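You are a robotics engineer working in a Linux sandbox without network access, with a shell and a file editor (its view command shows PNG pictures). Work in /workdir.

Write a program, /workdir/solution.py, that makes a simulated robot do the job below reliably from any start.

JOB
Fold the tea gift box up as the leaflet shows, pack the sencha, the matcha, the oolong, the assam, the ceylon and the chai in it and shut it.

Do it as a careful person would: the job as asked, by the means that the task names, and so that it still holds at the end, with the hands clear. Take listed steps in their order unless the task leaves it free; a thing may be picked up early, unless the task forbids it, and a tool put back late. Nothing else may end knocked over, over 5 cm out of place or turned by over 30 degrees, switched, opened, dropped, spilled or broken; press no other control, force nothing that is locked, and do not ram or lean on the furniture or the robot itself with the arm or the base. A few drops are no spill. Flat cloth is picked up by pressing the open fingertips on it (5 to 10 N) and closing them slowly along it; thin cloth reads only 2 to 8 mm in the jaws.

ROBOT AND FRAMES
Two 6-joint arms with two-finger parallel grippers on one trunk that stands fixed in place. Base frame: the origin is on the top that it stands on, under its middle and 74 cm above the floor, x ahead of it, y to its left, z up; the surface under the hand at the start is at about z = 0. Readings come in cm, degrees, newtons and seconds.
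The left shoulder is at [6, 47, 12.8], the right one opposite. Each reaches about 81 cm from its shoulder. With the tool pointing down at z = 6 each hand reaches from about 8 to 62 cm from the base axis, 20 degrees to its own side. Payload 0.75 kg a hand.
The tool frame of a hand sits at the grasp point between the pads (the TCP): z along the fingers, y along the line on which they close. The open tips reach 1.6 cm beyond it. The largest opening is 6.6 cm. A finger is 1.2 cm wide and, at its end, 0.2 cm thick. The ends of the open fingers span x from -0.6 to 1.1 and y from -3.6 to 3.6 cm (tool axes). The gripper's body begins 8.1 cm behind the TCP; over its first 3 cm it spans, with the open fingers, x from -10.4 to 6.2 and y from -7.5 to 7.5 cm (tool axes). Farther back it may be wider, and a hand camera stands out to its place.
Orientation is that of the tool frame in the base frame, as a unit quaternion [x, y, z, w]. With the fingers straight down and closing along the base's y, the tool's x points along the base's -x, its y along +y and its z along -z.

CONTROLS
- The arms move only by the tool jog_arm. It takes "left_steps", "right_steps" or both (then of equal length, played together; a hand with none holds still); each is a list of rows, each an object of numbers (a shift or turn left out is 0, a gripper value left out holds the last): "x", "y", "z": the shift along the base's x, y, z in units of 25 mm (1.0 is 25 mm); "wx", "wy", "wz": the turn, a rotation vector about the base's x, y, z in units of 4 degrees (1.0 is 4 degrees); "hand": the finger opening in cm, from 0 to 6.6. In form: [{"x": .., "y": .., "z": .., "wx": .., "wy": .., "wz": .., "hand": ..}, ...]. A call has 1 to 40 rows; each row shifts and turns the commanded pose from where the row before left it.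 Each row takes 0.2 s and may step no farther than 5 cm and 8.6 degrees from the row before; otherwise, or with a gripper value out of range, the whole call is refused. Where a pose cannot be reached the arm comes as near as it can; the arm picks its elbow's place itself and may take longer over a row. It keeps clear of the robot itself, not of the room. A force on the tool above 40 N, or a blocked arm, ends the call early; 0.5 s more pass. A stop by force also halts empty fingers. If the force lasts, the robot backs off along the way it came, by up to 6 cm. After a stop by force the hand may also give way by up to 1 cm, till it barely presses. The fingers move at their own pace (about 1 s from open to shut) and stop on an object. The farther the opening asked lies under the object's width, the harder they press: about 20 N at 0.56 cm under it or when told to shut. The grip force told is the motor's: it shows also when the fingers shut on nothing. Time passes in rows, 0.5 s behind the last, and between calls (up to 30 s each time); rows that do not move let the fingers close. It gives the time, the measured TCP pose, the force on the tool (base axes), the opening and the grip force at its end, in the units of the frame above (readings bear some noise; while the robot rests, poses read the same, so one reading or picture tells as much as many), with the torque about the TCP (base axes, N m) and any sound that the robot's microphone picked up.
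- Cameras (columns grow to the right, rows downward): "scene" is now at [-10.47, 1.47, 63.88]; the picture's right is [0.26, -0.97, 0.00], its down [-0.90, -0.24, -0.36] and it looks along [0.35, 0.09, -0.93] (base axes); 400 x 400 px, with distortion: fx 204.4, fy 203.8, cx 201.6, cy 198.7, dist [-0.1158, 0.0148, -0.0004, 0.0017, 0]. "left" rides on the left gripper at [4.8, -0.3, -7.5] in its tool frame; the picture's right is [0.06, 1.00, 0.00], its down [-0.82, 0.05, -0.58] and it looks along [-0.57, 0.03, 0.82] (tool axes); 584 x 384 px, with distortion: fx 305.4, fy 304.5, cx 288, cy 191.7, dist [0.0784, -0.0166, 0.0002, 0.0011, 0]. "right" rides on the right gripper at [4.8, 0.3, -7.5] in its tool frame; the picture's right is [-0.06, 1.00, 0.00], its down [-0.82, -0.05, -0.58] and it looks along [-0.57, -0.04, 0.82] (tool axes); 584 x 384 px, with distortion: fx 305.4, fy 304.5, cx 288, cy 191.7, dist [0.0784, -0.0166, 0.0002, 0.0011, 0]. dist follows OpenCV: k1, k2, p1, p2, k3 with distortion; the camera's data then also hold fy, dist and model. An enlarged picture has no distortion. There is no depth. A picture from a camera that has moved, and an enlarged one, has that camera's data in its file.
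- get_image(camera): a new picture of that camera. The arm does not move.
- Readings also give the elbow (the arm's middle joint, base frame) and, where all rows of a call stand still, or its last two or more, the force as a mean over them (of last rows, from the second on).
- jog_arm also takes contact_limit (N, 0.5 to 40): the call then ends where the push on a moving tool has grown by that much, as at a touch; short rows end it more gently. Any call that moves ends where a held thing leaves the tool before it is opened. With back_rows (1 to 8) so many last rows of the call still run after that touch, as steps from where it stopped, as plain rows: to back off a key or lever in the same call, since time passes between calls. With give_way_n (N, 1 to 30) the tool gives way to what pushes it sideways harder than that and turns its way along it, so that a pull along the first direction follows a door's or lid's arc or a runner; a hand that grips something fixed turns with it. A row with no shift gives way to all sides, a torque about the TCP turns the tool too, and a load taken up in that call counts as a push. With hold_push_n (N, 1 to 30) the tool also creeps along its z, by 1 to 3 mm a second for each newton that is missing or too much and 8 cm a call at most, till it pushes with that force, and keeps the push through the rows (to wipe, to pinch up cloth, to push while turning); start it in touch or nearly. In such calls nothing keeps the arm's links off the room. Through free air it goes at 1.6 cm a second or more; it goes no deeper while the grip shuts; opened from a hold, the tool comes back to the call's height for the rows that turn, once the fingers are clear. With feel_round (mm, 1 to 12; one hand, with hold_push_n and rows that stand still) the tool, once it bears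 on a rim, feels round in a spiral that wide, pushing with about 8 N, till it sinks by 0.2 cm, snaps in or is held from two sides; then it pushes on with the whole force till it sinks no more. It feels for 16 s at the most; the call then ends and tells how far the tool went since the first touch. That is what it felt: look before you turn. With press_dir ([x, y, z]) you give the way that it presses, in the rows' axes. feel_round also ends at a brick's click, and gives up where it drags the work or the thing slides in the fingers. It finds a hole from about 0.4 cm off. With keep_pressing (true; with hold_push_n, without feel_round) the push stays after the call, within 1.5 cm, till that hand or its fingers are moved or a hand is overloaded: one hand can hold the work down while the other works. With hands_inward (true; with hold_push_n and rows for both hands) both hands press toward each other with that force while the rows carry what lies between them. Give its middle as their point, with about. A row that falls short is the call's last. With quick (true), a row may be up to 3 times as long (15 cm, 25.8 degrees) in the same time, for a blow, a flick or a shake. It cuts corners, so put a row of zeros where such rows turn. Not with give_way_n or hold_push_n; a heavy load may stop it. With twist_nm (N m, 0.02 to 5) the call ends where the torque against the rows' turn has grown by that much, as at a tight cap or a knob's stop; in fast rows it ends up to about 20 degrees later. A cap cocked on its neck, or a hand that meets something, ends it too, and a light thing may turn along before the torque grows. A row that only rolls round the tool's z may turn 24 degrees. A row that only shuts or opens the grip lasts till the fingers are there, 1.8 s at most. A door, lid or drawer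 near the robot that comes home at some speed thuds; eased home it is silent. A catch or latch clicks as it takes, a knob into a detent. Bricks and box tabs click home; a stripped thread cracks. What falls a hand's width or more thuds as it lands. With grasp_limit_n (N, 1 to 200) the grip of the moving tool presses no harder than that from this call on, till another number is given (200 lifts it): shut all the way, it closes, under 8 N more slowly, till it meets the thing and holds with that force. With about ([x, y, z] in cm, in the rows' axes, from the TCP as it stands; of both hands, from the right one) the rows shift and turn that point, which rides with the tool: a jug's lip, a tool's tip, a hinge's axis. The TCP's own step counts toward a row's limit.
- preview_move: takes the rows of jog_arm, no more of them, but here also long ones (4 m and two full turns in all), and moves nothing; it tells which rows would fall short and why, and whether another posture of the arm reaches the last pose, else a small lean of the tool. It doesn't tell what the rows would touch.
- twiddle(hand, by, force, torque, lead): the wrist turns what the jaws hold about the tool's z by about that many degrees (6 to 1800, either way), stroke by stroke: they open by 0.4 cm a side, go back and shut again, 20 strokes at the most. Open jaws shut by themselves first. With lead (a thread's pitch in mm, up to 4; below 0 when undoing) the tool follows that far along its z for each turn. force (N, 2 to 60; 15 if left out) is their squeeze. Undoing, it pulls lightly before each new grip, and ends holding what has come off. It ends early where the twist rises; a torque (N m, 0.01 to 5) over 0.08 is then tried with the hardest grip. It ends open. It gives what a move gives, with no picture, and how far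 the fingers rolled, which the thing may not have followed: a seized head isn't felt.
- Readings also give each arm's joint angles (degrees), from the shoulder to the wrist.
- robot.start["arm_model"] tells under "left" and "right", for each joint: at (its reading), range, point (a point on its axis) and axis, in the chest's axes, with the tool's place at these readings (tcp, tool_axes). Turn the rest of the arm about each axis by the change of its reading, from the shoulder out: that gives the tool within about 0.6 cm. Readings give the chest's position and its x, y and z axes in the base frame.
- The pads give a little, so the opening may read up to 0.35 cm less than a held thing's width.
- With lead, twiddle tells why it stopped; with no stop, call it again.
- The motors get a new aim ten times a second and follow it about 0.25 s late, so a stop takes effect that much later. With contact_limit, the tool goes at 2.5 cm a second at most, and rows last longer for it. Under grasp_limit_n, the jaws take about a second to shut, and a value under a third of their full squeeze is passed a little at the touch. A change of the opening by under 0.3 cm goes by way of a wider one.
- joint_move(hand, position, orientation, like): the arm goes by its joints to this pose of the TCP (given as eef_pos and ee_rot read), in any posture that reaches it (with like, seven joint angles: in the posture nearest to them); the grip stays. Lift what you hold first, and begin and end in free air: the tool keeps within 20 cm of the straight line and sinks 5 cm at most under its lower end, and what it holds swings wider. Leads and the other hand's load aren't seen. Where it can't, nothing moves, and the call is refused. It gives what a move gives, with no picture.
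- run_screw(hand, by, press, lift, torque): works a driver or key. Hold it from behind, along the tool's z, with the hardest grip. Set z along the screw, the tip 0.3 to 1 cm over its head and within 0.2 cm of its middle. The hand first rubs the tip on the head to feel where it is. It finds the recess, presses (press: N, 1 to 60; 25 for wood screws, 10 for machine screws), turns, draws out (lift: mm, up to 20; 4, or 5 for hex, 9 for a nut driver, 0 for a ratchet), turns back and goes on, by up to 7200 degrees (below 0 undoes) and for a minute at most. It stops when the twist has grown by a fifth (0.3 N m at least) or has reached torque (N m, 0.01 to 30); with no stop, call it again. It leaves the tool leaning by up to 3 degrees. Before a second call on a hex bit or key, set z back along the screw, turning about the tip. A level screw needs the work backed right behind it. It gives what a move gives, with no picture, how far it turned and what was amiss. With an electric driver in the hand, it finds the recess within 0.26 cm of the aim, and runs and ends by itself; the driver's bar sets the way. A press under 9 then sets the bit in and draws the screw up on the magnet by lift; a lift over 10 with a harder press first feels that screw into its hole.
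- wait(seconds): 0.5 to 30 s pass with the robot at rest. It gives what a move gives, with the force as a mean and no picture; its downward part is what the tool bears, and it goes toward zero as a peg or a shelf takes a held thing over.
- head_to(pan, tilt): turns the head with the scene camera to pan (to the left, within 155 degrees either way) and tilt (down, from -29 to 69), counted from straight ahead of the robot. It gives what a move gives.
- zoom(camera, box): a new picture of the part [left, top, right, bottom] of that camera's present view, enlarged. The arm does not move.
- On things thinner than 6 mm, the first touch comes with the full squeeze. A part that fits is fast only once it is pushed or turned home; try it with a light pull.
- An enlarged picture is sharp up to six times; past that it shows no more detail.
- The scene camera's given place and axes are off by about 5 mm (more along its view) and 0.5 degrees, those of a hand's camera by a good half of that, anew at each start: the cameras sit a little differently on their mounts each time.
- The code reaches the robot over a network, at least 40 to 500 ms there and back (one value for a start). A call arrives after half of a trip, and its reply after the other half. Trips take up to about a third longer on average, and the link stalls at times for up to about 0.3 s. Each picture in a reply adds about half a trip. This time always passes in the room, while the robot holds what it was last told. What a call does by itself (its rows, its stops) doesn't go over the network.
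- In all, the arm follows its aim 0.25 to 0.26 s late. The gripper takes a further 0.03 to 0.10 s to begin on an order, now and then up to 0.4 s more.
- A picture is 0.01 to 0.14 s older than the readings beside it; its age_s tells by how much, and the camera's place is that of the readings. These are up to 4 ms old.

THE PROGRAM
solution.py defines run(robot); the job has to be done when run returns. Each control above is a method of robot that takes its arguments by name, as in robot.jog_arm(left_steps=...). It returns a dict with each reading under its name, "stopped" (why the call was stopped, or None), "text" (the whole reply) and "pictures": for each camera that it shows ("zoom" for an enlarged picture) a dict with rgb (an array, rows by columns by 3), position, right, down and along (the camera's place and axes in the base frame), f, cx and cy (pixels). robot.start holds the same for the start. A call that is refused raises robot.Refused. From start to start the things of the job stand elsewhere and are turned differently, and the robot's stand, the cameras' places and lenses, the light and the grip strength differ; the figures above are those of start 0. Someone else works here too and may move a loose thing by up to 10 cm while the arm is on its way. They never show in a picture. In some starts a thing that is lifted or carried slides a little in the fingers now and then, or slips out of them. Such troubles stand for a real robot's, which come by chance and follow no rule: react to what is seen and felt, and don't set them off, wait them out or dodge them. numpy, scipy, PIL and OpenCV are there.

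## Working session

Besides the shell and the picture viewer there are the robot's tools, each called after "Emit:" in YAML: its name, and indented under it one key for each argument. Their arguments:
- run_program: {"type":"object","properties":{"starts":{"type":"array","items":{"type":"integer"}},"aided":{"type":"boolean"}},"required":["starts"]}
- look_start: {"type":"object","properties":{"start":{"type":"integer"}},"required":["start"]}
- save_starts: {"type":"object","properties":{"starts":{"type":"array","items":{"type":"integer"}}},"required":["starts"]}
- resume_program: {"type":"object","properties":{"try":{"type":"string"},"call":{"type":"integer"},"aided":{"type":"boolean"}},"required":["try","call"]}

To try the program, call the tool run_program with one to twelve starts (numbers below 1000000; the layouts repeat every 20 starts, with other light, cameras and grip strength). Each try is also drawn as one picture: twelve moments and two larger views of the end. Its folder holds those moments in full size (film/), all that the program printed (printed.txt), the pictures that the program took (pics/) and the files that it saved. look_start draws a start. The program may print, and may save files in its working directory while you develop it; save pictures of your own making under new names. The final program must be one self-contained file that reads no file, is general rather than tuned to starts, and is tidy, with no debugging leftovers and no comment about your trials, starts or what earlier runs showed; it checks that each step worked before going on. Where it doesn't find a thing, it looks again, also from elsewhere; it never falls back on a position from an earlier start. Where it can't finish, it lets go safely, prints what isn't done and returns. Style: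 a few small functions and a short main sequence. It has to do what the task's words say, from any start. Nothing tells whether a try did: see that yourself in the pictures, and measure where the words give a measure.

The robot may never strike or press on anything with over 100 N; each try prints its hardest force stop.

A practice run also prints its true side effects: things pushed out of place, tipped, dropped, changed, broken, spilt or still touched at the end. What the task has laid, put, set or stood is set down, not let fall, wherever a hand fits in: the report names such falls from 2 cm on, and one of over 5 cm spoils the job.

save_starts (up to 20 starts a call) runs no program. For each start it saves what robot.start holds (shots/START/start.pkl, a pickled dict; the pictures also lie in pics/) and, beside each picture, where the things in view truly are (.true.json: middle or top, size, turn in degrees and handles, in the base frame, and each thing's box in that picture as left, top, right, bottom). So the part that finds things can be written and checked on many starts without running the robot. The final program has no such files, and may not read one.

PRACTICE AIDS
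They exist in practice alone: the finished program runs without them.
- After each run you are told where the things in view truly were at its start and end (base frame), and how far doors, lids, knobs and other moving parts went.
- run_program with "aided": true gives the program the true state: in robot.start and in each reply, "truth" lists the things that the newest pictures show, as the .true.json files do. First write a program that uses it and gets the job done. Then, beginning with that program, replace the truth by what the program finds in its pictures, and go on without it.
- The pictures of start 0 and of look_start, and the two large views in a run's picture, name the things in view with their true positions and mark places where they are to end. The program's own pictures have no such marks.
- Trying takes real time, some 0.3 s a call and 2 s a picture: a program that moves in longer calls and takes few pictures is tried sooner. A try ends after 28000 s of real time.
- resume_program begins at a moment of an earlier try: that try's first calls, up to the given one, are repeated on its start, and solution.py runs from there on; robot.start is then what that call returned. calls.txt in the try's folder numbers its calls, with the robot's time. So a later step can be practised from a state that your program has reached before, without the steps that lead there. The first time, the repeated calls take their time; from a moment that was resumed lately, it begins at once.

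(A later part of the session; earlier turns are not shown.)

```bash
cd /workdir && cat job.py
```

```text
# ---------------------------------------------------------------- handling the card

OTHER = {"left": "right", "right": "left"}
FORK = 3.2  # the jaws' opening when one finger goes under the card
ANY = (-90, 180)


def arc(start, end, gap=10):
    return np.linspace(start, end, int(np.ceil(abs(end - start) / gap)) + 1)


def aside(st, hand):
    """The way of a hand to its waiting place, where it hides nothing."""
    return st.over(hand, st.finger(hand, np.array([24, 5 + 29 * SIDE[hand], 12]), 15, 30))


def park(st):
    st.move({hand: aside(st, hand) for hand in SIDE})


def let_go(st, hand, at=None, back=4.5, opening=2.6):
    at = st.arms[hand].goal if at is None else at
    return [Leg(at, width=opening)] * 3 + [Leg(pose(-back * at[:3, 2]) @ at, step=2)]


def back_off(st, first):
    """Takes the hands off the card, one after the other, wherever they are."""
    for hand in (first, OTHER[first]):
        with suppress(Failure):
            st.move({hand: let_go(st, hand, back=7.5, opening=np.clip(st.arms[hand].width + 2, FORK, OPEN))})
    park(st)
    for hand in SIDE:
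        st.renew_aim(hand)


def attempt(st, step, hand, panels, mishaps=()):
    """Tries a step and looks how these panels stand then: as meant, or as in one of the mishaps."""
    try:
        step(st, hand)
        st.look(panels, mishaps)
    except Failure:
        back_off(st, hand)
        st.look(panels, mishaps)


def repeat(st, step, hand, wanted, mishaps=()):
    """Does a step till these panels stand within their wanted angles."""
    for _ in range(3):
        attempt(st, step, hand, wanted, mishaps)
        if all(low <= st.box[panel] <= high for panel, (low, high) in wanted.items()):
            return
    raise Failure(f"the {next(iter(wanted))} panel won't fold")


def hold_down(st, hand, x, y, stance=(25, 35, -12), ways=None, force=20):
    """Pins the card to the table with the shut fingers, while the other hand goes its way.

    The stance (tilt, swing and twist) keeps the hand clear of the other one and of the walls."""
    arm = st.arms[hand]
    down = st.finger(hand, st.spot(hand, x, y, CARD), *stance)
    if arm.push.any() and np.linalg.norm(between(arm.goal, down)[:3]) < 1.5:
        return st.move(ways or {})
    way = st.over(hand, pose(1.2 * UP) @ down, width=0) + [Leg(down, step=0.6), Leg(down, -0.55 * force * UP)]
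    st.move({hand: way, **(ways or {})})
    missing = force - arm.force[2]
    if missing > 4:
        st.move({hand: [Leg(down, arm.push - 0.6 * missing * UP)]})


def fork(st, hand, point, tilt=45, swing=32):
    """The pose of a leaning hand with its lower fingertip at the point."""
    return st.finger(hand, point, tilt, swing, offset=np.copysign(FORK / 2, tilt))


def behind(at, frame, depth):
    """Sets the shut fingers against the back of a panel whose edge they pass by that depth."""
    hull = [(x + slope * d, y * (0.2 + 0.42 * d), TIP[2] - d)
            for x, slope in ((-0.1, -0.32), (0.88, 0.17)) for y in (1, -1) for d in (0, depth)]
    return pose(-carry(np.linalg.inv(frame) @ at, hull)[:, 2].max() * frame[:3, 2]) @ at


def grip_pose(st, hand, panel, spot, inward, twist=45, **angles):
    """The pose of a hand whose fingers point `inward` over a panel's edge and end at the spot (both in the flat blank).

    Of its two ways round, it is the one nearer to that twist."""
    frame = st.frame(panel, **angles)
    jaws = turn(UP, st.box["yaw"] - SIDE[hand] * twist)[:, 1]
    across = frame[:3, 2] * np.sign(frame[:3, 2] @ jaws)
    return hand_pose(carry(frame, (*spot, CARD / 2)), frame[:3, :3] @ (*inward, 0), across)


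def pinch(st, hand, grip, ways=None, opening=3.6):
    way = st.over(hand, pose(-4 * grip[:3, 2]) @ grip, width=opening) + [Leg(grip, step=1.2)]
    st.move({hand: way, **(ways or {})}, free=True)
    st.move({hand: [Leg(grip, width=0)] * 3})


def pinch_side(st, hand, x=0):
    """Takes hold of a standing side from above, while the other hand goes aside."""
    grip = grip_pose(st, hand, f"{hand} side", (x, SIDE[hand] * 10.5), (-0.1 * x, -SIDE[hand]))
    pinch(st, hand, grip, {OTHER[hand]: aside(st, OTHER[hand])})


def bending(st, hand, panel, stages):
    """The way of a hand that holds a panel and takes it through these stages, each a set of creases' angles."""
    held = np.linalg.inv(st.frame(panel)) @ st.arms[hand].goal
    return [Leg(st.frame(panel, **angles) @ held, step=1) for angles in stages]


def swung(st, hand, point, axis, angle):
    """The way of a hand that swings what it holds about a line, given in the box's axes."""
    line = carry(st.frame(), point), st.frame()[:3, :3] @ axis
    return [Leg(turn_about(*line, a) @ st.arms[hand].goal, step=1.5) for a in arc(0, angle, 6)]


def slip_under(st, hand, under, lift, width=FORK):
    """The other hand lifts the card along the way `lift`, and lowers it again once this finger is under it."""
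    other = OTHER[hand]
    before = pose(-4 * under[:3, 2] * (1, 1, 0.4)) @ under
    st.move({other: lift, hand: st.over(hand, before, 7, width)})
    st.settle(hand, 0.25)
    st.move({hand: [Leg(under, step=0.8)]})
    st.move({other: lift[::-1]})


def fold_over(st, hand, panel, spot, most, force=0, swing=32, tilts=(45, 25, 20), first=None):
    """The finger at this spot under a panel presses it over that far and holds it; it springs back by a good third.

    With `first` (a spot and a swing) the finger starts elsewhere, and slides to the spot once the panel is up."""
    way, last = [], (*spot, swing)
    for angle in arc(max(12, st.box[panel] - 5), most):
        x, y, swing = (np.interp(angle, (50, 85), ends) for ends in zip(first or last, last))
        frame = st.frame(panel, **{panel: angle})
        at = fork(st, hand, carry(frame, (x, SIDE[hand] * y, -0.25)), np.interp(angle, (45, 100, 160), tilts), swing)
        way.append(Leg(at, force * frame[:3, 2], 0.7, FORK))
    st.move({hand: way + way[-1:] * 15})
    st.move({hand: [Leg(pose(-at[:3, 2] * (7, 7, 4.8)) @ at, step=1.2)]})


# ---------------------------------------------------------------- the sides and their ears


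def learn_from_blank(st):
    """Finds the flat blank, and learns from it how the cameras and the arms truly stand."""
    loose, spread = {"x": 0.7, "y": 0.7, "yaw": 2.0}, np.diag([0.01, 0.01, 0.8, 0.01, 0.01, 0.01]) ** 2
    st.box.update(find_blank(st.overview))
    st.scene_shift = np.eye(4)
    if fit_box(st.overview, st.box, loose, spread)[2] < 0.5:
        raise Failure("the flat box isn't seen")
    st.move({hand: [Leg(st.finger(hand, st.spot(hand, -3, 18, 14), 10, 15))] for hand in SIDE}, free=True)
    st.box, st.scene_shift, _, _ = fit_box(st.scene_view(box_corners(st.box)), st.box, loose, spread)
    st.flat = st.frame()
    for x, y, z, tilt, swing, twist in ((-6, 11, 10, 10, 15, 15), (-4, 11, 6, 15, 40, 75), (-3, 11, 5, 35, 30, 20)):
        st.move({hand: [Leg(st.finger(hand, st.spot(hand, x, y, z), tilt, swing, twist))] for hand in SIDE}, free=True)
        for hand in SIDE:
            st.calibrate(hand)


def pin_floor(st, hand, ways=None):
    hold_down(st, hand, 3.5, 3, (25, 15, 20), ways, 27)


def beside_ear(st, hand):
    return fork(st, hand, st.spot(hand, 11.8, 13.8, 1.5), swing=45)


def lift_ear(st, hand):
    """Bends a back ear off the table by the friction of a fingertip that pushes on its edge."""
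    s, side, ear = SIDE[hand], f"{hand} side", f"{hand} back ear"
    edge, out = np.array([10.5, s * 11.86, 0]), unit([1, s * 1.85, 0])

    def at(point):
        return st.finger(hand, point, 20, 28.4, offset=OPEN / 2)

    floor = st.frame()
    pin_floor(st, OTHER[hand], {hand: st.over(hand, at(carry(floor, edge + 0.5 * out + UP)), width=OPEN)})
    st.calibrate(hand)
    st.move({hand: [Leg(at(carry(floor, edge + 0.45 * out - 0.1 * UP)), step=0.3)]})
    edge[2] = np.clip(st.arms[hand].tip(s * OPEN / 2)[2] - 0.07, -0.1, 0.3)  # just on the table: pressed on it, it jams
    st.move({hand: [*(Leg(at(carry(floor, edge + 0.45 * out + z * UP)), step=0.3) for z in (0.6, 0.05)),
                    Leg(at(carry(floor, edge - 0.1 * out)), -floor[:3, :3] @ out * 8, 0.3)]})
    touch = carry(np.linalg.inv(floor), st.arms[hand].tip(s * OPEN / 2))
    frames = [st.frame(ear, **{side: a, ear: b}) for a, b in ((0, 0), (6, 16), (7, 30), (7, 42))]
    force = 23 if st.box[ear] < 3 else 12
    st.move({hand: [Leg(at(carry(f, touch + 0.2 * UP) - 0.2 * UP), -force * f[:3, :3] @ out, 0.25) for f in frames]})
    st.move({hand: [Leg(pose(floor[:3, :3] @ out * 1.5) @ st.arms[hand].goal, step=0.5),
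                    Leg(beside_ear(st, hand), width=FORK)]}, free=True)
    st.box[ear] = 15


def wedge_side(st, hand):
    """Slides a fingertip under a raised ear to the side's corner, and bends the side up from there."""
    if st.box[f"{hand} back ear"] < 6:
        repeat(st, lift_ear, hand, {f"{hand} back ear": (6, 60)})
    pin_floor(st, OTHER[hand], {hand: st.over(hand, beside_ear(st, hand), width=FORK)})
    st.calibrate(hand)
    path = ((10.9, 12.9, 0.1), (9.4, 11.6, 0.05), (5.8, 11.5, 0.1))
    st.move({hand: [Leg(fork(st, hand, st.spot(hand, *point), swing=45), step=0.5) for point in path]})
    fold_over(st, hand, f"{hand} side", (1.5, 11.45), 95, first=(5.3, 11.45, 45))
    st.box[f"{hand} side"] = 45


def straighten_ear(st, hand):
    ear, side = f"{hand} back ear", f"{hand} side"
    pin_floor(st, OTHER[hand])
    pinch(st, hand, grip_pose(st, hand, ear, (9.2, SIDE[hand] * 10.7), (0, -SIDE[hand]), 0))
    way = bending(st, hand, ear, [{side: a, ear: b} for a, b in ((70, 5), (86, 0), *[(86, -22)] * 4, (70, 0))])
    st.move({hand: way + let_go(st, hand, way[-1].pose)})
    st.box[ear] = 0


def fold_side(st, hand):
    """Gets a finger under a side that is off the table, and presses it over on the floor."""
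    side = f"{hand} side"
    pin_floor(st, OTHER[hand])
    st.look([side])
    _, y, z = carry(np.linalg.inv(st.frame()) @ st.frame(side), (0, SIDE[hand] * 12.5, 0))
    y, z = abs(y), max(z - 1.1, 0.55)
    outside = fork(st, hand, st.spot(hand, 1, y + 1.8, z))
    st.move({hand: st.over(hand, pose(2 * UP) @ outside, 5, FORK) + [Leg(outside, step=1.5)]}, free=True)
    st.settle(hand, 0.2)
    st.move({hand: [Leg(fork(st, hand, st.spot(hand, 1, y - 0.4, z)), step=0.7)]})
    fold_over(st, hand, side, (1, 11.55), 151, 6)
    st.move({hand: aside(st, hand)})
    st.box.update({side: 82, f"{hand} front ear": -7, f"{hand} back ear": -7})


def shift_box(st, hand, back):
    """Slides the box, by the side that the hand holds, clear of the trunk and that far back from the leaflet."""
    def drawn_back(frame):
        flap = carry(np.linalg.inv(st.flat) @ frame, [(27, 6, 0), (27, -6, 0)])[:, 0].max()
        return pose((27 - back - flap, 0, 0)) @ frame

    y, yaw = 16.2, -15
    held = np.linalg.inv(st.frame()) @ st.arms[hand].goal
    frames = [drawn_back(st.frame(y=st.box["y"] + t * (y - st.box["y"]), yaw=st.box["yaw"] + t * (yaw - st.box["yaw"])))
              for t in (0, 0.5, 1)]
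    st.move({hand: [Leg(frame @ held, step=1.2) for frame in frames]})
    st.box.update(x=frames[-1][0, 3], y=y, yaw=yaw)


def seesaw(st, hand):
    """Pins a flat side to the table while the other hand swings the floor up, so that it stands up a little after."""
    other = OTHER[hand]
    pinch_side(st, other)
    shift_box(st, other, 1.7)
    st.look()
    hold_down(st, hand, 0, 9.8, (37, 35, -12))
    way = swung(st, other, (0, SIDE[hand] * 8.15, CARD / 2), (SIDE[other], 0, 0), 46)
    st.move({other: way + way[-1:] * 6})
    st.move({hand: [Leg(pose(UP * 1.2) @ st.arms[hand].goal),
                    Leg(fork(st, hand, st.spot(hand, 4.5, 15, 3.5)), width=FORK)]})
    st.move({other: way[::-1]})
    st.box[f"{hand} side"] = 19
    st.look([f"{hand} side"])
    shift_box(st, other, 1.4)
    st.move({other: let_go(st, other)})


def fold_front_ear(st, hand):
    """Pinches a front ear from above and twists it in, well past the square."""
    ear, side = f"{hand} front ear", f"{hand} side"
    hold_down(st, OTHER[hand], 14, 5.2)
    st.look([side, ear])
    st.move({hand: st.over(hand, st.finger(hand, st.spot(hand, -8, 8.3, 7.5), 10, 90, 179))}, free=True)
    st.box[side] = min(st.box[side] + 8, 88)
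    pinch(st, hand, grip_pose(st, hand, ear, (-9.2, SIDE[hand] * 10.7), (-0.17, -SIDE[hand]), 180 - st.box[ear]))
    angles = *arc(st.box[ear], 150, 14), *[150] * 8, *arc(150, 92, 14)
    way = bending(st, hand, ear, [{side: 88, ear: angle} for angle in angles])
    st.move({hand: way + let_go(st, hand, way[-1].pose)})
    st.move({hand: aside(st, hand)})
    st.box.update({side: 80, ear: 83})


def sweep_back_ear(st, hand):
    """Pushes a back ear round till it lies against its side; it springs back to the square."""
    ear = f"{hand} back ear"
    frames = [st.frame(ear, **{ear: angle}) for angle in arc(-50, 176, 12)]
    way = [Leg(behind(st.finger(hand, carry(f, (9.4, SIDE[hand] * 10.6, 0)), 12, 30), f, 1.8), step=0.9)
           for f in frames]
    hold_down(st, OTHER[hand], -3, 2.6, (24, 15, 10), {hand: st.over(hand, pose(3 * UP) @ way[0].pose, width=0)})
    st.settle(hand, 0.2)
    st.move({hand: way + way[-1:] * 8 + way[:-5:-1] + [Leg(pose(4.5 * UP) @ way[-4].pose, step=1.5)]})
    park(st)
    st.box[ear] = 94


# ---------------------------------------------------------------- the front wall


def raise_front(st, hand):
    """Raises the front wall, and creases the rim above it by a twist of the pinched inner wall."""
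    other = OTHER[hand]
    pinch_side(st, other)
    lift = [Leg(pose(st.frame()[:3, :3] @ (0, SIDE[hand] * z ** 2 / 30, z)) @ st.arms[other].goal, step=1.2)
            for z in (0, 1.2, 2.4, 3.6)]
    slip_under(st, hand, fork(st, hand, st.spot(hand, -15.2, 1.5, 0.4), -45, 90), lift)
    st.move({other: let_go(st, other)})
    hold_down(st, other, 8.5, 4)
    way = []
    for angle in arc(10, 90):
        spot = np.interp(angle, (60, 90), (-14.8, -13)), SIDE[hand] * 0.8, -0.1
        point = carry(st.frame("front", front=angle), spot)
        way.append(Leg(fork(st, hand, point, np.interp(angle, (45, 90), (-45, -8)), 90), step=0.8))
    st.move({hand: way})
    grips = [pose(slack * UP) @ grip_pose(st, hand, "rim", (-11.25, SIDE[hand] * 0.8), (1, 0), 90, front=a, rim=b)
             for a, b, slack in ((88, 0, 0), (92, 28, 0.1), (75, 40, 0.3), (55, 56, 0.3), (30, 82, 0.3), (45, 50, 0.3))]
    st.move({hand: [Leg(pose(st.frame()[:3, 0] * 1.2) @ grips[0], step=0.8), Leg(grips[0], step=0.4, width=0),
                    *[Leg(grips[0])] * 3]})
    way = [Leg(grip, step=0.6) for grip in grips]
    st.move({hand: way[:-1] + way[-2:-1] * 8 + way[-1:] + let_go(st, hand, grips[-1], 7.5)})
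    st.move({hand: aside(st, hand)})
    st.box.update(front=43, rim=37)


def across_wall(st, hand, x, z, tilt, lean=20, offset=0.0):
    """The pose of a hand whose jaws lie across the front wall; it leans along the wall toward its own side."""
    tip = st.spot(hand, x, 4.4, z)
    return turn_about(tip, st.frame()[:3, 0], -SIDE[hand] * lean) @ st.finger(hand, tip, tilt, 90, offset=offset)
< truncated lines 322-471 >
...* UP) @ pin, width=0),
             hand: st.over(hand, beside.pose, width=0)}, free=True)
    st.settle(hand, 0.25)
    st.settle(other)
    st.move({other: [Leg(pin, step=0.6), Leg(pin, -12 * UP)]})
    st.move({hand: [under] + pushing_lid(st, hand, 6, stages)})


def back_the_box(st, hand):
    """Goes astride the lid's hinge, with one fingertip on the lid and the other behind the back wall."""
    arm, other = st.arms[hand], OTHER[hand]
    way = [on_lid(st, hand, 56, LID_REAR, (8.1, 5.4), width) for width in np.linspace(0.1, 5.9, 9)]
    if st.box["back"] < 75 or st.box["lid"] < 40:
        bring_lid_over(st, hand)
    else:
        way = st.over(hand, pose(2 * UP) @ way[-1].pose, 10, 5.9) + way[-1:]
    st.move({hand: way + [on_lid(st, hand, 58, LID_REAR, (6.6, 3.2), 5.9)]})
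    if PEEKS: st.scene_view(box_corners(st.box|{"back":90,"lid":0})); trace(st, 'astride')
    if np.linalg.norm(arm.tip() - carry(arm.goal, TIP)) > 2.0:
        raise Failure("the lid catches on a wall")
    st.move({other: [Leg(pose(-6.5 * st.arms[other].goal[:3, 2]) @ st.arms[other].goal, step=1.5)]})


def tuck_flap(st, hand):
    """Squeezes the flap under the lid and leads its edge in; where that lands on the front wall, it squeezes more."""
    arm = st.arms[hand]
    st.move({hand: st.over(hand, over_flap(st, hand, 48, 60, 6).pose, 13.7, 6)}, free=True)
    st.settle(hand, 0.2)
    st.move({hand: [over_flap(st, hand, lid, 60, 6) for lid in (56, 65)]})
    if PEEKS: st.scene_view(box_corners(st.box|{"back":90,"lid":0})); trace(st, 'before flap')
    wide, narrow = (over_flap(st, hand, 65, angle).width for angle in (50, 130))
    st.move({hand: [over_flap(st, hand, 65, np.interp(width, (narrow, wide), (130, 50)), width)
                    for width in np.linspace(5.6, narrow, 8)]}, free=True)
    for give in (0.2, 0.45, 0.45):
        st.box["x"] += give
        squeezed = over_flap(st, hand, 65, 130, narrow)
        st.move({hand: [squeezed]}, free=True)
        st.settle(hand, 0.2)
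        if PEEKS: st.scene_view(box_corners(st.box|{"back":90,"lid":0})); trace(st, 'squeezed')
        st.move({hand: [over_flap(st, hand, 73, 130, narrow), on_lid(st, hand, 78, LID_FRONT, (-5.0, 5.3), narrow)]})
        if PEEKS: st.scene_view(box_corners(st.box|{"back":90,"lid":0})); trace(st, 'lowered')
        if arm.tip()[2] - carry(arm.goal, TIP)[2] < 0.6:
            return
        st.move({hand: [squeezed]})
    raise Failure("the flap lands on the front wall")


def shut_lid(st, hand):
    """While the other hand backs the box, this one tucks the flap in and presses the lid home."""
    other = OTHER[hand]
    back_the_box(st, other)
    tuck_flap(st, hand)
    way = [on_lid(st, hand, lid, LID_FRONT, (-8, z), width)
           for lid, z, width in ((82, 4.3, st.arms[hand].width), (83, 5.2, 3.5), (84, 5.5, 4.3), (85, 5.5, 5.2))]
    home = on_lid(st, hand, 91.5, LID_FRONT, (-8, 4.7), 5.2, (0, 0, -3))
    st.move({hand: way + [home._replace(step=0.3)] * 14}, most=25)
    if PEEKS: st.scene_view(box_corners(st.box|{"back":90,"lid":0})); trace(st, 'pressed')
    st.move({other: [Leg(pose(4 * UP + st.frame()[:3, 0]) @ st.arms[other].goal, step=1)]})
    st.move({hand: [Leg(pose(4 * UP) @ home.pose, step=0.7)]})
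    park(st)
    st.box.update(back=88, lid=93, flap=85)


def lid_from_the_side(st, hand):
    """The lid's angle as seen from beside the box, where a gap under it would show."""
    st.move({hand: st.over(hand, st.finger(hand, st.spot(hand, 0, 15.5, 4), 30, 0, 90), 8, OPEN)}, free=True)
    _, _, seen = fit_folds(st.hand_view(hand), {**st.box, "back": 88, "lid": 92}, ["lid"])
    park(st)
    if PEEKS: log("   side look", seen["lid"])
    return seen["lid"]


def press_lid(st, hand):
    down = st.finger(hand, st.spot(hand, -3.3, 0, 4.5), 15, 35)
    st.move({hand: st.over(hand, pose(3 * UP) @ down, 9, 0)}, free=True)
    st.move({hand: [Leg(down, -4 * UP, 0.3)] * 16 + [Leg(pose(4 * UP) @ down, step=0.7)]}, most=25)
    park(st)


# ---------------------------------------------------------------- packing

PLACES = [(x, y) for y in (4.35, 0, -4.35) for x in (-2.05, 2.4)]
WALLS = [(x, y, 0) for x in np.linspace(-6, 6.3, 13) for y in (8.15, -8.15)] + [
    (x, y, 0) for x in (-6, 6.3) for y in np.linspace(-8, 8, 17)]


def survey(st):
    """Looks where the box and the tins are; for a tin that doesn't show, it looks with the hands' cameras too."""
    park(st)
    st.look(["back"])
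    middle, reach = np.array([15, 8, 0]), 32
    view = st.scene_view(middle + reach * np.array([[-0.6, -1, 0], [-0.6, 1, 0], [0.6, -1, 0], [0.6, 1, 0]]))
    tins = name_tins(find_discs(view, middle, reach)[:14], LID_TINTS)
    for hand, x, y in (("left", 15, 29), ("right", 14, -15), ("left", 11, 12)):
        missing = [name for name in LID_TINTS if name not in tins]
        if missing:
            st.move({hand: st.over(hand, st.finger(hand, np.array([x, y, 14]), 0, 0, 0), width=OPEN)}, free=True)
            discs = find_discs(st.hand_view(hand), (x + 9, y), 16)
            tins |= name_tins([disc for disc in discs if room(disc[1][None], tins.values()) > 1], missing)
            park(st)
    return tins


def unpacked(st, tins):
    """The tins that aren't seen to stand in the box, clear of where the lid's wings and flap come down."""
    spots = {name: carry(np.linalg.inv(st.frame()), foot) for name, foot in tins.items()}
    packed = [name for name, (x, y, _) in spots.items() if -3.2 < x < 3.7 and abs(y) < 5.05]
    return [name for name in LID_TINTS if name not in packed]


def room(points, others):
    """How far each point is from the nearest of the other tins."""
    gaps = [np.linalg.norm(points[:, :2] - foot[:2], axis=1) - TIN_WIDTH / 2 for foot in others]
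    return np.min([np.full(len(points), 9.0), *gaps], 0)


def off_walls(st, points):
    return np.linalg.norm(points[:, None, :2] - carry(st.frame(), WALLS)[:, :2], axis=2).min(1)


def free_place(st, hand, others):
    """Where the next tin is to stand, and the hand's stance that keeps its fingers off the loose back ears.

    It is the free place nearest to the hand's side, or a little off that if neighbours crowd it."""
    places = np.array([(x, SIDE[hand] * y, CARD) for x, y in PLACES])
    place = places[np.argmax(np.minimum(room(carry(st.frame(), places), others), 1))]
    shifts = np.array([(x, y, 0) for x in np.linspace(-0.6, 0.6, 7) for y in np.linspace(-0.6, 0.6, 7)])
    spots = carry(st.frame(), np.clip(place + shifts, (-2.3, -4.5, 0), (2.7, 4.5, 1)))
    merit = np.minimum(room(spots, others), 2.5) - 0.3 * np.linalg.norm(shifts, axis=1)
    return spots[merit.argmax()], (135 if place[0] > 0 and SIDE[hand] * place[1] > 0 else 45, 0)


def open_spot(st, hand, foot, others):
    """A free spot on the table near a tin, far enough from the arm's foot and from the trunk for an upright hand."""
    shifts = np.array([(x, y, 0) for x in range(11) for y in range(-10, 11)])
    spots = foot + shifts
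    off_arm, off_mast = (np.linalg.norm(spots[:, :2] - middle, axis=1) for middle in (st.arms[hand].points[0, :2], 0))
    clear = np.min([room(spots, others), off_walls(st, spots) - 3, off_arm - 15, off_mast - 10], 0)
    return spots[(np.minimum(clear, 3) - 0.1 * np.linalg.norm(shifts, axis=1)).argmax()]


def over_tin(st, hand, foot, stance):
    """The hand's pose at a tin that stands on that point. The stance is its twist and its tilt about the jaws' line."""
    twist, tilt = stance
    return st.finger(hand, foot + 0.65 * UP, tilt, twist + 90, twist)


def roomy_grip(st, hand, foot, others):
    """The stance and the opening that keep the fingers best clear of the tin's neighbours and of the walls.

    The hand tilts only where it can't reach the tin upright."""
    def merit(choice):
        twist, opening = choice
        corners = [(x, s * (opening / 2 + 0.6), 0) for x in (-0.5, 1.1) for s in (1, -1)]
        fingers = carry(over_tin(st, hand, foot, (twist, 0)), corners)
        gap = min(*room(fingers, others), *off_walls(st, fingers) - 0.9, (opening - TIN_WIDTH) / 2)
        return gap - abs(twist - 45) / 1000

    def in_reach(stance, opening, margin):
        shifts = [(0, 0, 6), *margin * np.array([(1, 1, 0), (-1, 1, 0), (-1, -1, 0), (1, -1, 0)])]
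        return st.can_reach(hand, [pose(shift) @ over_tin(st, hand, foot, stance) for shift in shifts], opening)

    choices = [max(((twist, opening) for opening in (4.6, 5.1, 5.6)), key=merit) for twist in range(-30, 121, 15)]
    leeways = (0, 1.2), (0, 0.5), (27, 0.5), (-35, 0.5), (27, 0.2), (27, 0), (-35, 0)
    for (tilt, margin), (twist, opening) in product(leeways, sorted(choices, key=merit, reverse=True)):
        if in_reach((twist, tilt), opening, margin):
            return (twist, tilt), opening
    raise Failure("the tin is out of reach")


def off_trunk(at):
    """A pose moved ahead to where the hand can turn freely."""
    return pose((max(0, 11 - at[0, 3]), 0, 0)) @ at


def holds_tin(arm):
    return abs(arm.width + 0.15 - TIN_WIDTH) < 0.45


def pick_tin(st, hand, foot, others):
    """Takes hold of the tin that the hand's camera finds near that point. Gives where it stood, and the stance."""
    stance, opening = roomy_grip(st, hand, foot, others)
    grip = over_tin(st, hand, foot, stance)
    way = st.over(hand, off_trunk(pose(7 * UP) @ grip), 8, opening) + [Leg(pose(z * UP) @ grip) for z in (7, 3)]
    st.move({hand: way}, free=True)
    near = [seen for roundness, seen, _ in find_discs(st.hand_view(hand), foot, 5, foot[2] + TIN_HEIGHT)
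            if roundness > 0.35 and np.linalg.norm(seen - foot) < 1.8]
    if not near:
        raise Failure("the tin is gone")
    grip = over_tin(st, hand, near[0], stance)
    st.move({hand: [Leg(grip, step=1.2)]}, free=True)
    st.move({hand: [Leg(grip, width=0)] * 3})
    if not holds_tin(st.arms[hand]):
        raise Failure("the tin isn't in the jaws")
    return near[0], stance


def set_tin_down(st, hand, place, stance):
    """Carries the tin over the wall and lowers it; where it meets a neighbour, it tries a little beside."""
    arm = st.arms[hand]
    lifted = pose((6.3 - arm.tip()[2] + 0.65) * UP) @ arm.goal
    st.move({hand: [Leg(lifted, step=2), Leg(off_trunk(lifted))]}, free=True, laden=True)
    st.move({hand: st.over(hand, pose(6 * UP) @ over_tin(st, hand, place, stance), 0)}, free=True, laden=True)
    for shift in ((0, 0, 0), (0, 0.5, 0), (0, -0.5, 0), (0.5, 0, 0), (-0.5, 0, 0)):
        down = over_tin(st, hand, place + shift, stance)
        st.move({hand: [Leg(pose(2.7 * UP) @ down, step=1.2)]}, free=True, laden=True)
        st.settle(hand, 0.2)
        st.move({hand: [Leg(pose(0.6 * UP) @ down, step=1), Leg(down, -3 * UP, 0.3)]}, laden=True)
        if arm.tool[2, 3] - down[2, 3] < 1.15:
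            return st.move({hand: let_go(st, hand, back=6, opening=TIN_WIDTH + 0.6)})
        st.move({hand: [Leg(pose(2.7 * UP) @ arm.goal, step=1.2)]}, laden=True)
    raise Failure("the tin finds no room")


def give_tin_up(st, hand, origin, stance):
    """Stands a held tin back where it was, or failing that lowers it where it is till it bears."""
    arm = st.arms[hand]
    with suppress(Failure):
        return set_tin_down(st, hand, origin, stance)
    st.move({hand: [Leg(pose((0.65 - arm.tip()[2]) * UP) @ arm.goal, step=0.5)]}, laden=True, most=12)


def move_tin(st, foot, others):
    """Takes a tin into the box, or failing that back to where it stood. Tells whether it was set down in the box.

    A tilted hand doesn't fit into the box, so it only sets its tin out in the open."""
    hand = "left" if foot[1] > 3 else "right"
    with suppress(Failure):
        origin, stance = pick_tin(st, hand, foot, others)
        upright = not stance[1]
        target = free_place(st, hand, others) if upright else (open_spot(st, hand, foot, others), stance)
        with suppress(Failure):
            set_tin_down(st, hand, *target)
            return upright
        if holds_tin(st.arms[hand]):
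            give_tin_up(st, hand, origin, stance)
    back_off(st, hand)
    return False


def pack_tin(st, name, tins):
    """Packs a tin, and takes it up again where it isn't set down well. Gives where the tins are after that."""
    for _ in range(5):
        set_down = name in tins and move_tin(st, tins[name], [foot for other, foot in tins.items() if other != name])
        tins = survey(st)
        if set_down and name not in unpacked(st, tins):
            break
    return tins


# ---------------------------------------------------------------- the job


def get_ready(st):
    """Where the blank doesn't show well, the hands go aside and the head looks from elsewhere."""
    for pan in (10, 40, -20):
        with suppress(Failure):
            return learn_from_blank(st)
        park(st)
        st.robot.head_to(pan=pan, tilt=62)
        st.overview = View(st.robot.get_image(camera="scene")["pictures"]["scene"])
    learn_from_blank(st)


def fold_sides(st):
    ears = {hand: {f"{hand} front ear": ANY, f"{hand} back ear": ANY} for hand in SIDE}
    repeat(st, wedge_side, "left", {"left side": (20, 100), "left back ear": ANY})
    repeat(st, straighten_ear, "left", {"left back ear": (-25, 10), "left side": ANY})
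    repeat(st, fold_side, "left", {"left side": (72, 110), **ears["left"]})
    repeat(st, seesaw, "right", {"right side": (12, 100)})
    repeat(st, fold_side, "right", {"right side": (72, 110), **ears["right"]})


def fold_front(st):
    for hand in ("right", "left"):
        repeat(st, fold_front_ear, hand, {f"{hand} front ear": (70, 110), f"{hand} side": ANY})
    repeat(st, raise_front, "left", {"front": (25, 95), "rim": ANY})
    repeat(st, roll_front, "left", {"front": (80, 100)},
           [{"front": 45, "rim": 45, "inner": inner} for inner in (0, 45, 90)])


def fold_back(st):
    for hand in ("right", "left"):
        repeat(st, sweep_back_ear, hand, {f"{hand} back ear": (85, 115)})
    repeat(st, raise_back, "right", {"back": (18, 90), "lid": ANY})
    repeat(st, fold_flap, "left", {"flap": (50, 95), "back": ANY})
    for hand in ("right", "left"):
        repeat(st, fold_wing, hand, {f"{hand} wing": (85, 110), "back": ANY})


def pack_tins(st):
    tins = survey(st)
    for name in list(LID_TINTS) * 3:
        if name in unpacked(st, tins):
            tins = pack_tin(st, name, tins)
    if unpacked(st, tins):
        raise Failure(f"the {' and the '.join(unpacked(st, tins))} can't be packed")


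def shut_box(st):
    mishaps = [{"back": back, "lid": lid, "flap": flap}
               for back, lid, flap in ((88, 93, 85), (86, 78, 89), (84, 48, 65), (45, 48, 65), (15, 0, 65))]
    for _ in range(5):
        attempt(st, press_lid if st.box["lid"] > 84 else shut_lid, "left", ["lid", "back"], mishaps)
        if st.box["lid"] > 70:
            st.box["lid"] = lid_from_the_side(st, "left")
        if st.box["lid"] > 91.5:
            return
    raise Failure("the lid won't stay down")
```

```bash
cd /workdir && cat arm.py main.py
```

```text
# ---------------------------------------------------------------- the arms

JOINTS = [0, 1, 3, 4, 5, 6]  # the third of the seven readings is no joint
LAG = np.array([0.2, 0.55, 0.55, 0.4, 0.45, 0.25])  # degrees that friction keeps each joint behind its aim
STIFFNESS = np.array([1.2, 4.5, 4.5, 2.0, 3.0, 1.0])  # N m per degree
PLAY = np.diag([0.08, 0.08, 0.08, 0.4, 0.4, 0.3]) ** 2  # how far the hand strays from its calibration
TIP = np.array([0.39, 0.0, 1.56])  # the middle of the shut fingers' end, in the tool frame
OPEN = 6.6
MAST_BERTH = 12.0  # how far a passing hand keeps from the trunk

# A stretch of a hand's way: the tool's true pose at its end, its push there (N), cm a row, the jaws' opening.
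Leg = namedtuple("Leg", "pose push step width", defaults=(np.zeros(3), 4.0, None))


class Failure(Exception):
    """A step of the job can't be done."""


def as_row(step):
    return dict(zip(("x", "y", "z", "wx", "wy", "wz"), (step / [2.5, 2.5, 2.5, 4, 4, 4]).tolist()))


def finger_edges(width):
    """Points on the fingers' outlines as the hand camera sees them, the edges' directions and the finger's side."""
    lines = [((0.88, 0, 1.55), (-0.1, 0, 1.57)), ((-0.1, 0, 1.57), (-1.6, 0.41, -2.5)),
             ((1.49, 1.51, -1.5), (0.88, 0.2, 1.55))]
    rows = [(((1 - t) * a + t * b + (0, width / 2, 0)) * (1, s, 1), (b - a) * (1, s, 1), s)
            for s in (1, -1) for a, b in np.array(lines) for t in np.linspace(0.15, 0.85, 10)]
    return map(np.array, zip(*rows))


def camera_mount(view, tool, width):
    """The hand camera's place in the tool frame, found from where the fingers show."""
    mount = np.linalg.inv(tool) @ view.place
    points, along, side = finger_edges(width)
    shift = np.zeros(3)
    for reach in (25, 10, 4):
        at, on, *moved = (view.pixels(points + d, pose(shift) @ mount) for d in (0, 0.01 * along, *(-0.01 * np.eye(3))))
        normal = (on - at) @ [[0, 1], [-1, 0]] * side[:, None]
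        normal /= np.linalg.norm(normal, axis=1, keepdims=True)
        steps = np.arange(-reach, reach + 1)
        light = sample(view.light, at[:, None] + steps[None, :, None] * normal[:, None])
        rise = np.maximum(np.diff(light), 0) * (light[:, :-1] < 0.5)
        peak = rise * (np.abs(np.arange(2 * reach) - rise.argmax(1)[:, None]) <= 2)
        off = peak @ (steps[:-1] + 0.5) / (peak.sum(1) + 1e-9)
        slopes = np.stack([((m - at) * normal).sum(1) / 0.01 for m in moved], 1)
        good = peak.sum(1) > 0.1
        shift += least_squares(lambda d: np.r_[(slopes @ d - off)[good], (shift + d) / 0.3], np.zeros(3),
                               loss="cauchy").x
    return pose(shift) @ mount


class Arm:
    """One arm: where its hand truly is, and which aims take it along a way."""

    def __init__(self, hand, start):
        self.hand, self.side = hand, SIDE[hand]
        model = start["arm_model"][hand]
        self.zero, self.range, self.axes, self.points = (
            np.array(model[k], float)[JOINTS] for k in ("at", "range", "axis", "point"))
        self.points += start["chest position"]
        self.range[2, 0] = 15  # the elbow is never quite stretched
        self.home = pose(np.add(model["tcp"], start["chest position"]),
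                         Rotation.from_matrix(np.transpose(model["tool_axes"])).as_matrix())
        self.bias = np.zeros(9)  # of the six joints and of the arm's foot
        self.bias_spread = np.diag([1.2, 1.2, 1.2, 2.5, 2, 2.5, 0.9, 0.9, 0.3]) ** 2
        self.stray = np.zeros(6)
        self.sag = np.array([0, -0.5, -0.45, 0, -0.15, 0])  # degrees that its weight takes each joint off its aim
        self.read(start)
        self.restart()
        self.mount = camera_mount(View(start["pictures"][hand]), self.reading, self.width)

    def chain(self, joints):
        """The tool's pose at these joint angles, and how each joint shifts and turns it (per degree)."""
        frame, axes, points = np.eye(4), [], []
        for axis, point, angle in zip(self.axes, self.points, joints - self.zero):
            axes.append(frame[:3, :3] @ axis)
            points.append(carry(frame, point))
            frame = frame @ turn_about(point, axis, angle)
        tool = frame @ self.home
        return tool, np.hstack([np.radians(np.cross(axes, tool[:3, 3] - points)), axes]).T

    def solve(self, target, joints):
        """The joint angles near the given ones that put the tool at the target."""
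        weight = np.array([1, 1, 1, 0.3, 0.3, 0.3])
        for _ in range(40):
            tool, slopes = self.chain(joints)
            miss, slopes = between(tool, target) * weight, slopes * weight[:, None]
            if np.abs(miss).max() < 0.004:
                break
            step = np.linalg.solve(slopes.T @ slopes + 2e-4 * np.eye(6), slopes.T @ miss)
            joints = np.clip(joints + step / max(1, np.abs(step).max() / 15), *self.range.T)
        return joints

    def true_pose(self, joints):
        tool = pose(self.bias[6:]) @ self.chain(joints + self.bias[:6])[0]
        return nudge(self.stray, tool[:3, 3]) @ tool

    def joints_for(self, target, joints):
        target = pose(-self.bias[6:]) @ nudge(-self.stray, target[:3, 3]) @ target
        return self.solve(target, joints + self.bias[:6]) - self.bias[:6]

    def read(self, reply):
        self.reading = pose(reply[self.hand + "_eef_pos"], Rotation.from_quat(reply[self.hand + "_ee_rot"]).as_matrix())
        self.joints = self.solve(self.reading, np.array(reply[self.hand + "_joint angles"])[JOINTS])
        self.tool = self.true_pose(self.joints)
        self.width = reply[self.hand + "_width"]
        self.force = np.array(reply[self.hand + "_wrist_force"])

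    def row(self, leg):
        """The row that takes the tool to the end of a short leg, in spite of friction."""
        wish = self.joints_for(leg.pose, self.wish)
        lean = np.degrees(self.chain(wish)[1][:3].T @ leg.push) / 100 / STIFFNESS
        self.drag = np.clip(self.drag + (wish + lean - self.wish - self.lean) / 0.12, -1, 1)
        self.wish, self.lean, self.goal, self.push = wish, lean, leg.pose, leg.push
        step = between(self.aim, self.chain(wish + lean + LAG * self.drag + self.sag)[0])
        step /= max(1, np.linalg.norm(step[:3]) / 4.9, np.linalg.norm(step[3:]) / 8.5)
        self.aim = nudge(step, self.aim[:3, 3]) @ self.aim
        return as_row(step) if leg.width is None else as_row(step) | {"hand": float(leg.width)}

    def divide(self, way):
        """The way in legs of one row each."""
        legs = [Leg(self.goal, self.push)]
        for leg in way:
            start, push = legs[-1][:2]
            span = between(start, leg.pose)
            count = max(np.linalg.norm(span[:3]) / leg.step, np.linalg.norm(span[3:]) / 7,
                        np.linalg.norm(leg.push - push) / 7, 0.01)
            legs += [leg._replace(pose=nudge(span * t, start[:3, 3]) @ start, push=push + t * (leg.push - push))
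                     for t in np.linspace(0, 1, int(np.ceil(count)) + 1)[1:]]
        return legs[1:]

    def restart(self):
        """Goes on from where the arm stands."""
        self.aim, self.goal, self.wish = self.reading, self.tool, self.joints
        self.push, self.lean, self.drag = np.zeros(3), np.zeros(6), np.zeros(6)

    def learn_sag(self):
        """After a move through free air: aims off by what the joints fell short."""
        self.sag = np.clip(self.sag + 0.5 * np.clip(self.wish - self.joints, -0.6, 0.6), -1.5, 1.5)

    def tip(self, offset=0.0):
        return carry(self.tool, TIP + (0, offset, 0))


def hand_pose(tip, pointing, closing, offset=0.0):
    """The tool's pose with the fingers' end (or a point `offset` beside it) at `tip`."""
    z = unit(pointing)
    y = unit(closing - z * np.dot(closing, z))
    axes = np.column_stack([np.cross(y, z), y, z])
    return pose(tip - axes @ (TIP + (0, offset, 0)), axes)


class Station:
    """The robot with its two arms, and what is known of the box."""

    def __init__(self, robot):
        self.robot = robot
        self.arms = {hand: Arm(hand, robot.start) for hand in SIDE}
        self.overview = View(robot.start["pictures"]["scene"])
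        self.scene_shift = np.eye(4)
        self.flat = np.eye(4)  # where the blank lay at first, with its flap at the leaflet
        self.clicks = 0
        self.box = dict.fromkeys(["x", "y", "yaw", *NAMES[1:]], 0.0)  # its place, and the angle of each crease

    def take(self, reply):
        self.clicks += str(reply.get("heard")).count("click")
        for arm in self.arms.values():
            arm.read(reply)
        return reply

    def frame(self, panel="floor", **angles):
        """Where a panel is, or where it would be with these creases folded so."""
        return panel_frames({**self.box, **angles})[panel]

    def spot(self, hand, x, y, z):
        """A point given in the box's axes, with y counted toward the hand's own side."""
        return carry(self.frame(), (x, SIDE[hand] * y, z))

    def finger(self, hand, tip, tilt, swing, twist=None, offset=0.0):
        """The hand's pose with its fingers' end at `tip`.

        It leans by `tilt` toward its own side, turned by `swing` toward the lid. The jaws' line is turned
        by `twist` in the same way; `offset` picks a point on it, outward from the middle."""
        s = SIDE[hand]
        lean, jaws = (turn(UP, self.box["yaw"] - s * a)[:, 1] for a in (swing, swing if twist is None else twist))
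        pointing = -UP * np.cos(np.radians(tilt)) - s * lean * np.sin(np.radians(tilt))
        return hand_pose(tip, pointing, jaws, s * offset)

    def over(self, hand, target, height=7.0, width=None):
        """A way up, across at that height and down to the target."""
        def raised(at):
            return pose(UP * max(0.0, height + 3.3 * abs(at[2, 1]) - carry(at, TIP)[2])) @ at

        if np.abs(between(self.arms[hand].goal, target)).max() < 1:
            return [Leg(target, width=width)]
        start, end = raised(self.arms[hand].goal), raised(target)
        half_way = nudge(between(start, end) / 2, start[:3, 3]) @ start
        if start[:3, 0] @ end[:3, 0] < -0.6:  # the wrist turns the way round that it can
            half_way = self.finger(hand, carry(half_way, TIP), 0, 0, 90)
        half_way[0, 3] = max(half_way[0, 3], np.sqrt(max(0, MAST_BERTH ** 2 - half_way[1, 3] ** 2)))
        return [Leg(start), Leg(half_way), Leg(end, width=width), Leg(target, step=3)]

    def move(self, ways, free=False, laden=False, most=None):
        """Takes hands along their ways, side by side. With `free` they end in free air; `most` limits their push."""
        limit = {"contact_limit": most} if most else {}
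        todo = {hand: self.arms[hand].divide(way) for hand, way in ways.items() if way}
        while todo:
            done = min(40, max(map(len, todo.values())))
            reply = self.take(self.robot.jog_arm(**limit, **{
                hand + "_steps": [*map(self.arms[hand].row, legs[:done]), *[{"x": 0}] * (done - len(legs))]
                for hand, legs in todo.items()}))
            if reply["stopped"] or "out of reach" in reply["text"]:
                holds = {hand: [Leg(arm.goal, arm.push)] for hand, arm in self.arms.items()
                         if hand not in todo and arm.push.any()}
                for arm in self.arms.values():
                    arm.restart()
                if laden or "left the tool" not in reply["text"]:
                    raise Failure("a move was stopped")
                done = int(re.search(r"row (\d+)", reply["text"])[1])  # a finger only lost its touch with the card
                todo = {hand: legs[min(done, len(legs)) - 1:] for hand, legs in todo.items()} | holds
            else:
                todo = {hand: legs[done:] for hand, legs in todo.items() if legs[done:]}
        for hand in ways if free else ():
            self.arms[hand].learn_sag()

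    def can_reach(self, hand, targets, width):
        arm = self.arms[hand]
        aims = [arm.aim] + [arm.chain(arm.joints_for(target, arm.wish) + arm.sag)[0] for target in targets]
        rows = [as_row(between(*pair)) | {"hand": width} for pair in zip(aims, aims[1:])]
        return "short" not in self.robot.preview_move(**{hand + "_steps": rows})["text"]

    def renew_aim(self, hand):
        """Tells a hand in free air its aim outright; a broken-off call leaves it in doubt."""
        aim = self.arms[hand].aim
        with suppress(self.robot.Refused):
            self.take(self.robot.joint_move(hand=hand, position=aim[:3, 3].tolist(),
                                            orientation=Rotation.from_matrix(aim[:3, :3]).as_quat().tolist(),
                                            like=np.insert(self.arms[hand].joints, 2, 0).tolist()))

    def settle(self, hand, within=0.12):
        """Corrects a hand that stands in free air till it is at its goal."""
        arm = self.arms[hand]
        for _ in range(2):
            if np.linalg.norm(arm.tool[:3, 3] - arm.goal[:3, 3]) > within:
                self.move({hand: [Leg(arm.goal)]}, free=True)

    def hand_view(self, hand):
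        arm = self.arms[hand]
        view = View(self.robot.get_image(camera=hand)["pictures"][hand])
        view.place = arm.tool @ arm.mount
        return view

    def scene_view(self, points):
        """An enlarged picture of the part of the scene that holds these points."""
        pixels = self.overview.pixels(points, self.scene_shift @ self.overview.place)
        middle, half = (pixels.max(0) + pixels.min(0)) / 2, np.ptp(pixels, axis=0).max() / 2 + 6
        box = np.clip(np.r_[middle - half, middle + half], 0, np.tile(self.overview.light.shape[::-1], 2))
        return View(self.robot.zoom(camera="scene", box=box.astype(int).tolist())["pictures"]["zoom"], self.scene_shift)

    def look(self, panels=(), guesses=()):
        """Finds anew where the box lies and how far these panels are folded; `guesses` are other ways it may stand."""
        for _ in range(2):
            states = [{**self.box, **guess} for guess in ({}, *guesses)]
            view = self.scene_view(np.vstack([box_corners(state) for state in states]))
            fits = [fit_folds(view, place_box(view, state, 5), panels) for state in states]
            _, quality, state = max(fits, key=lambda fit: fit[0])
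            if quality > 0.33:
                self.box = state
                return
            view = self.scene_view(np.vstack([box_corners(self.box) + shift for shift in ((12, 12, 0), (-12, -12, 0))]))
            self.box = place_box(view, self.box, 14)
        raise Failure("the box isn't seen")

    def calibrate(self, hand):
        """Learns from the blank in the hand's picture how the arm truly stands."""
        arm = self.arms[hand]
        arm.stray = np.zeros(6)
        tool = arm.tool = arm.true_pose(arm.joints)
        slopes = np.hstack([arm.chain(arm.joints)[1], np.eye(6)[:, :3]])
        spread = slopes @ arm.bias_spread @ slopes.T + PLAY
        _, shift, share, left = fit_box(self.hand_view(hand), self.box, {}, spread, tool[:3, 3])
        if share < 0.4:
            raise Failure("a hand's camera doesn't see the box")
        seen = shift @ tool
        gain = arm.bias_spread @ slopes.T @ np.linalg.inv(spread)
        arm.bias += gain @ between(tool, seen)
        arm.bias_spread -= gain @ (spread - left) @ gain.T
        arm.stray = between(arm.true_pose(arm.joints), seen)
        arm.tool = seen
        arm.goal = arm.true_pose(arm.wish)


STAGES = {"finding the box": get_ready, "folding its sides": fold_sides, "folding its front": fold_front,
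          "folding its back and lid": fold_back, "packing the tins": pack_tins, "shutting the lid": shut_box}


def run(robot):
    st = Station(robot)
    todo = list(STAGES)
    try:
        while todo:
            STAGES[todo[0]](st)
            todo.pop(0)
        print("The box is folded, packed and shut.")
    except (Failure, robot.Refused) as trouble:
        with suppress(Failure, robot.Refused):
            back_off(st, "left")
        print(f"Stopped: {trouble}. Not done: {', '.join(todo)}.")
```

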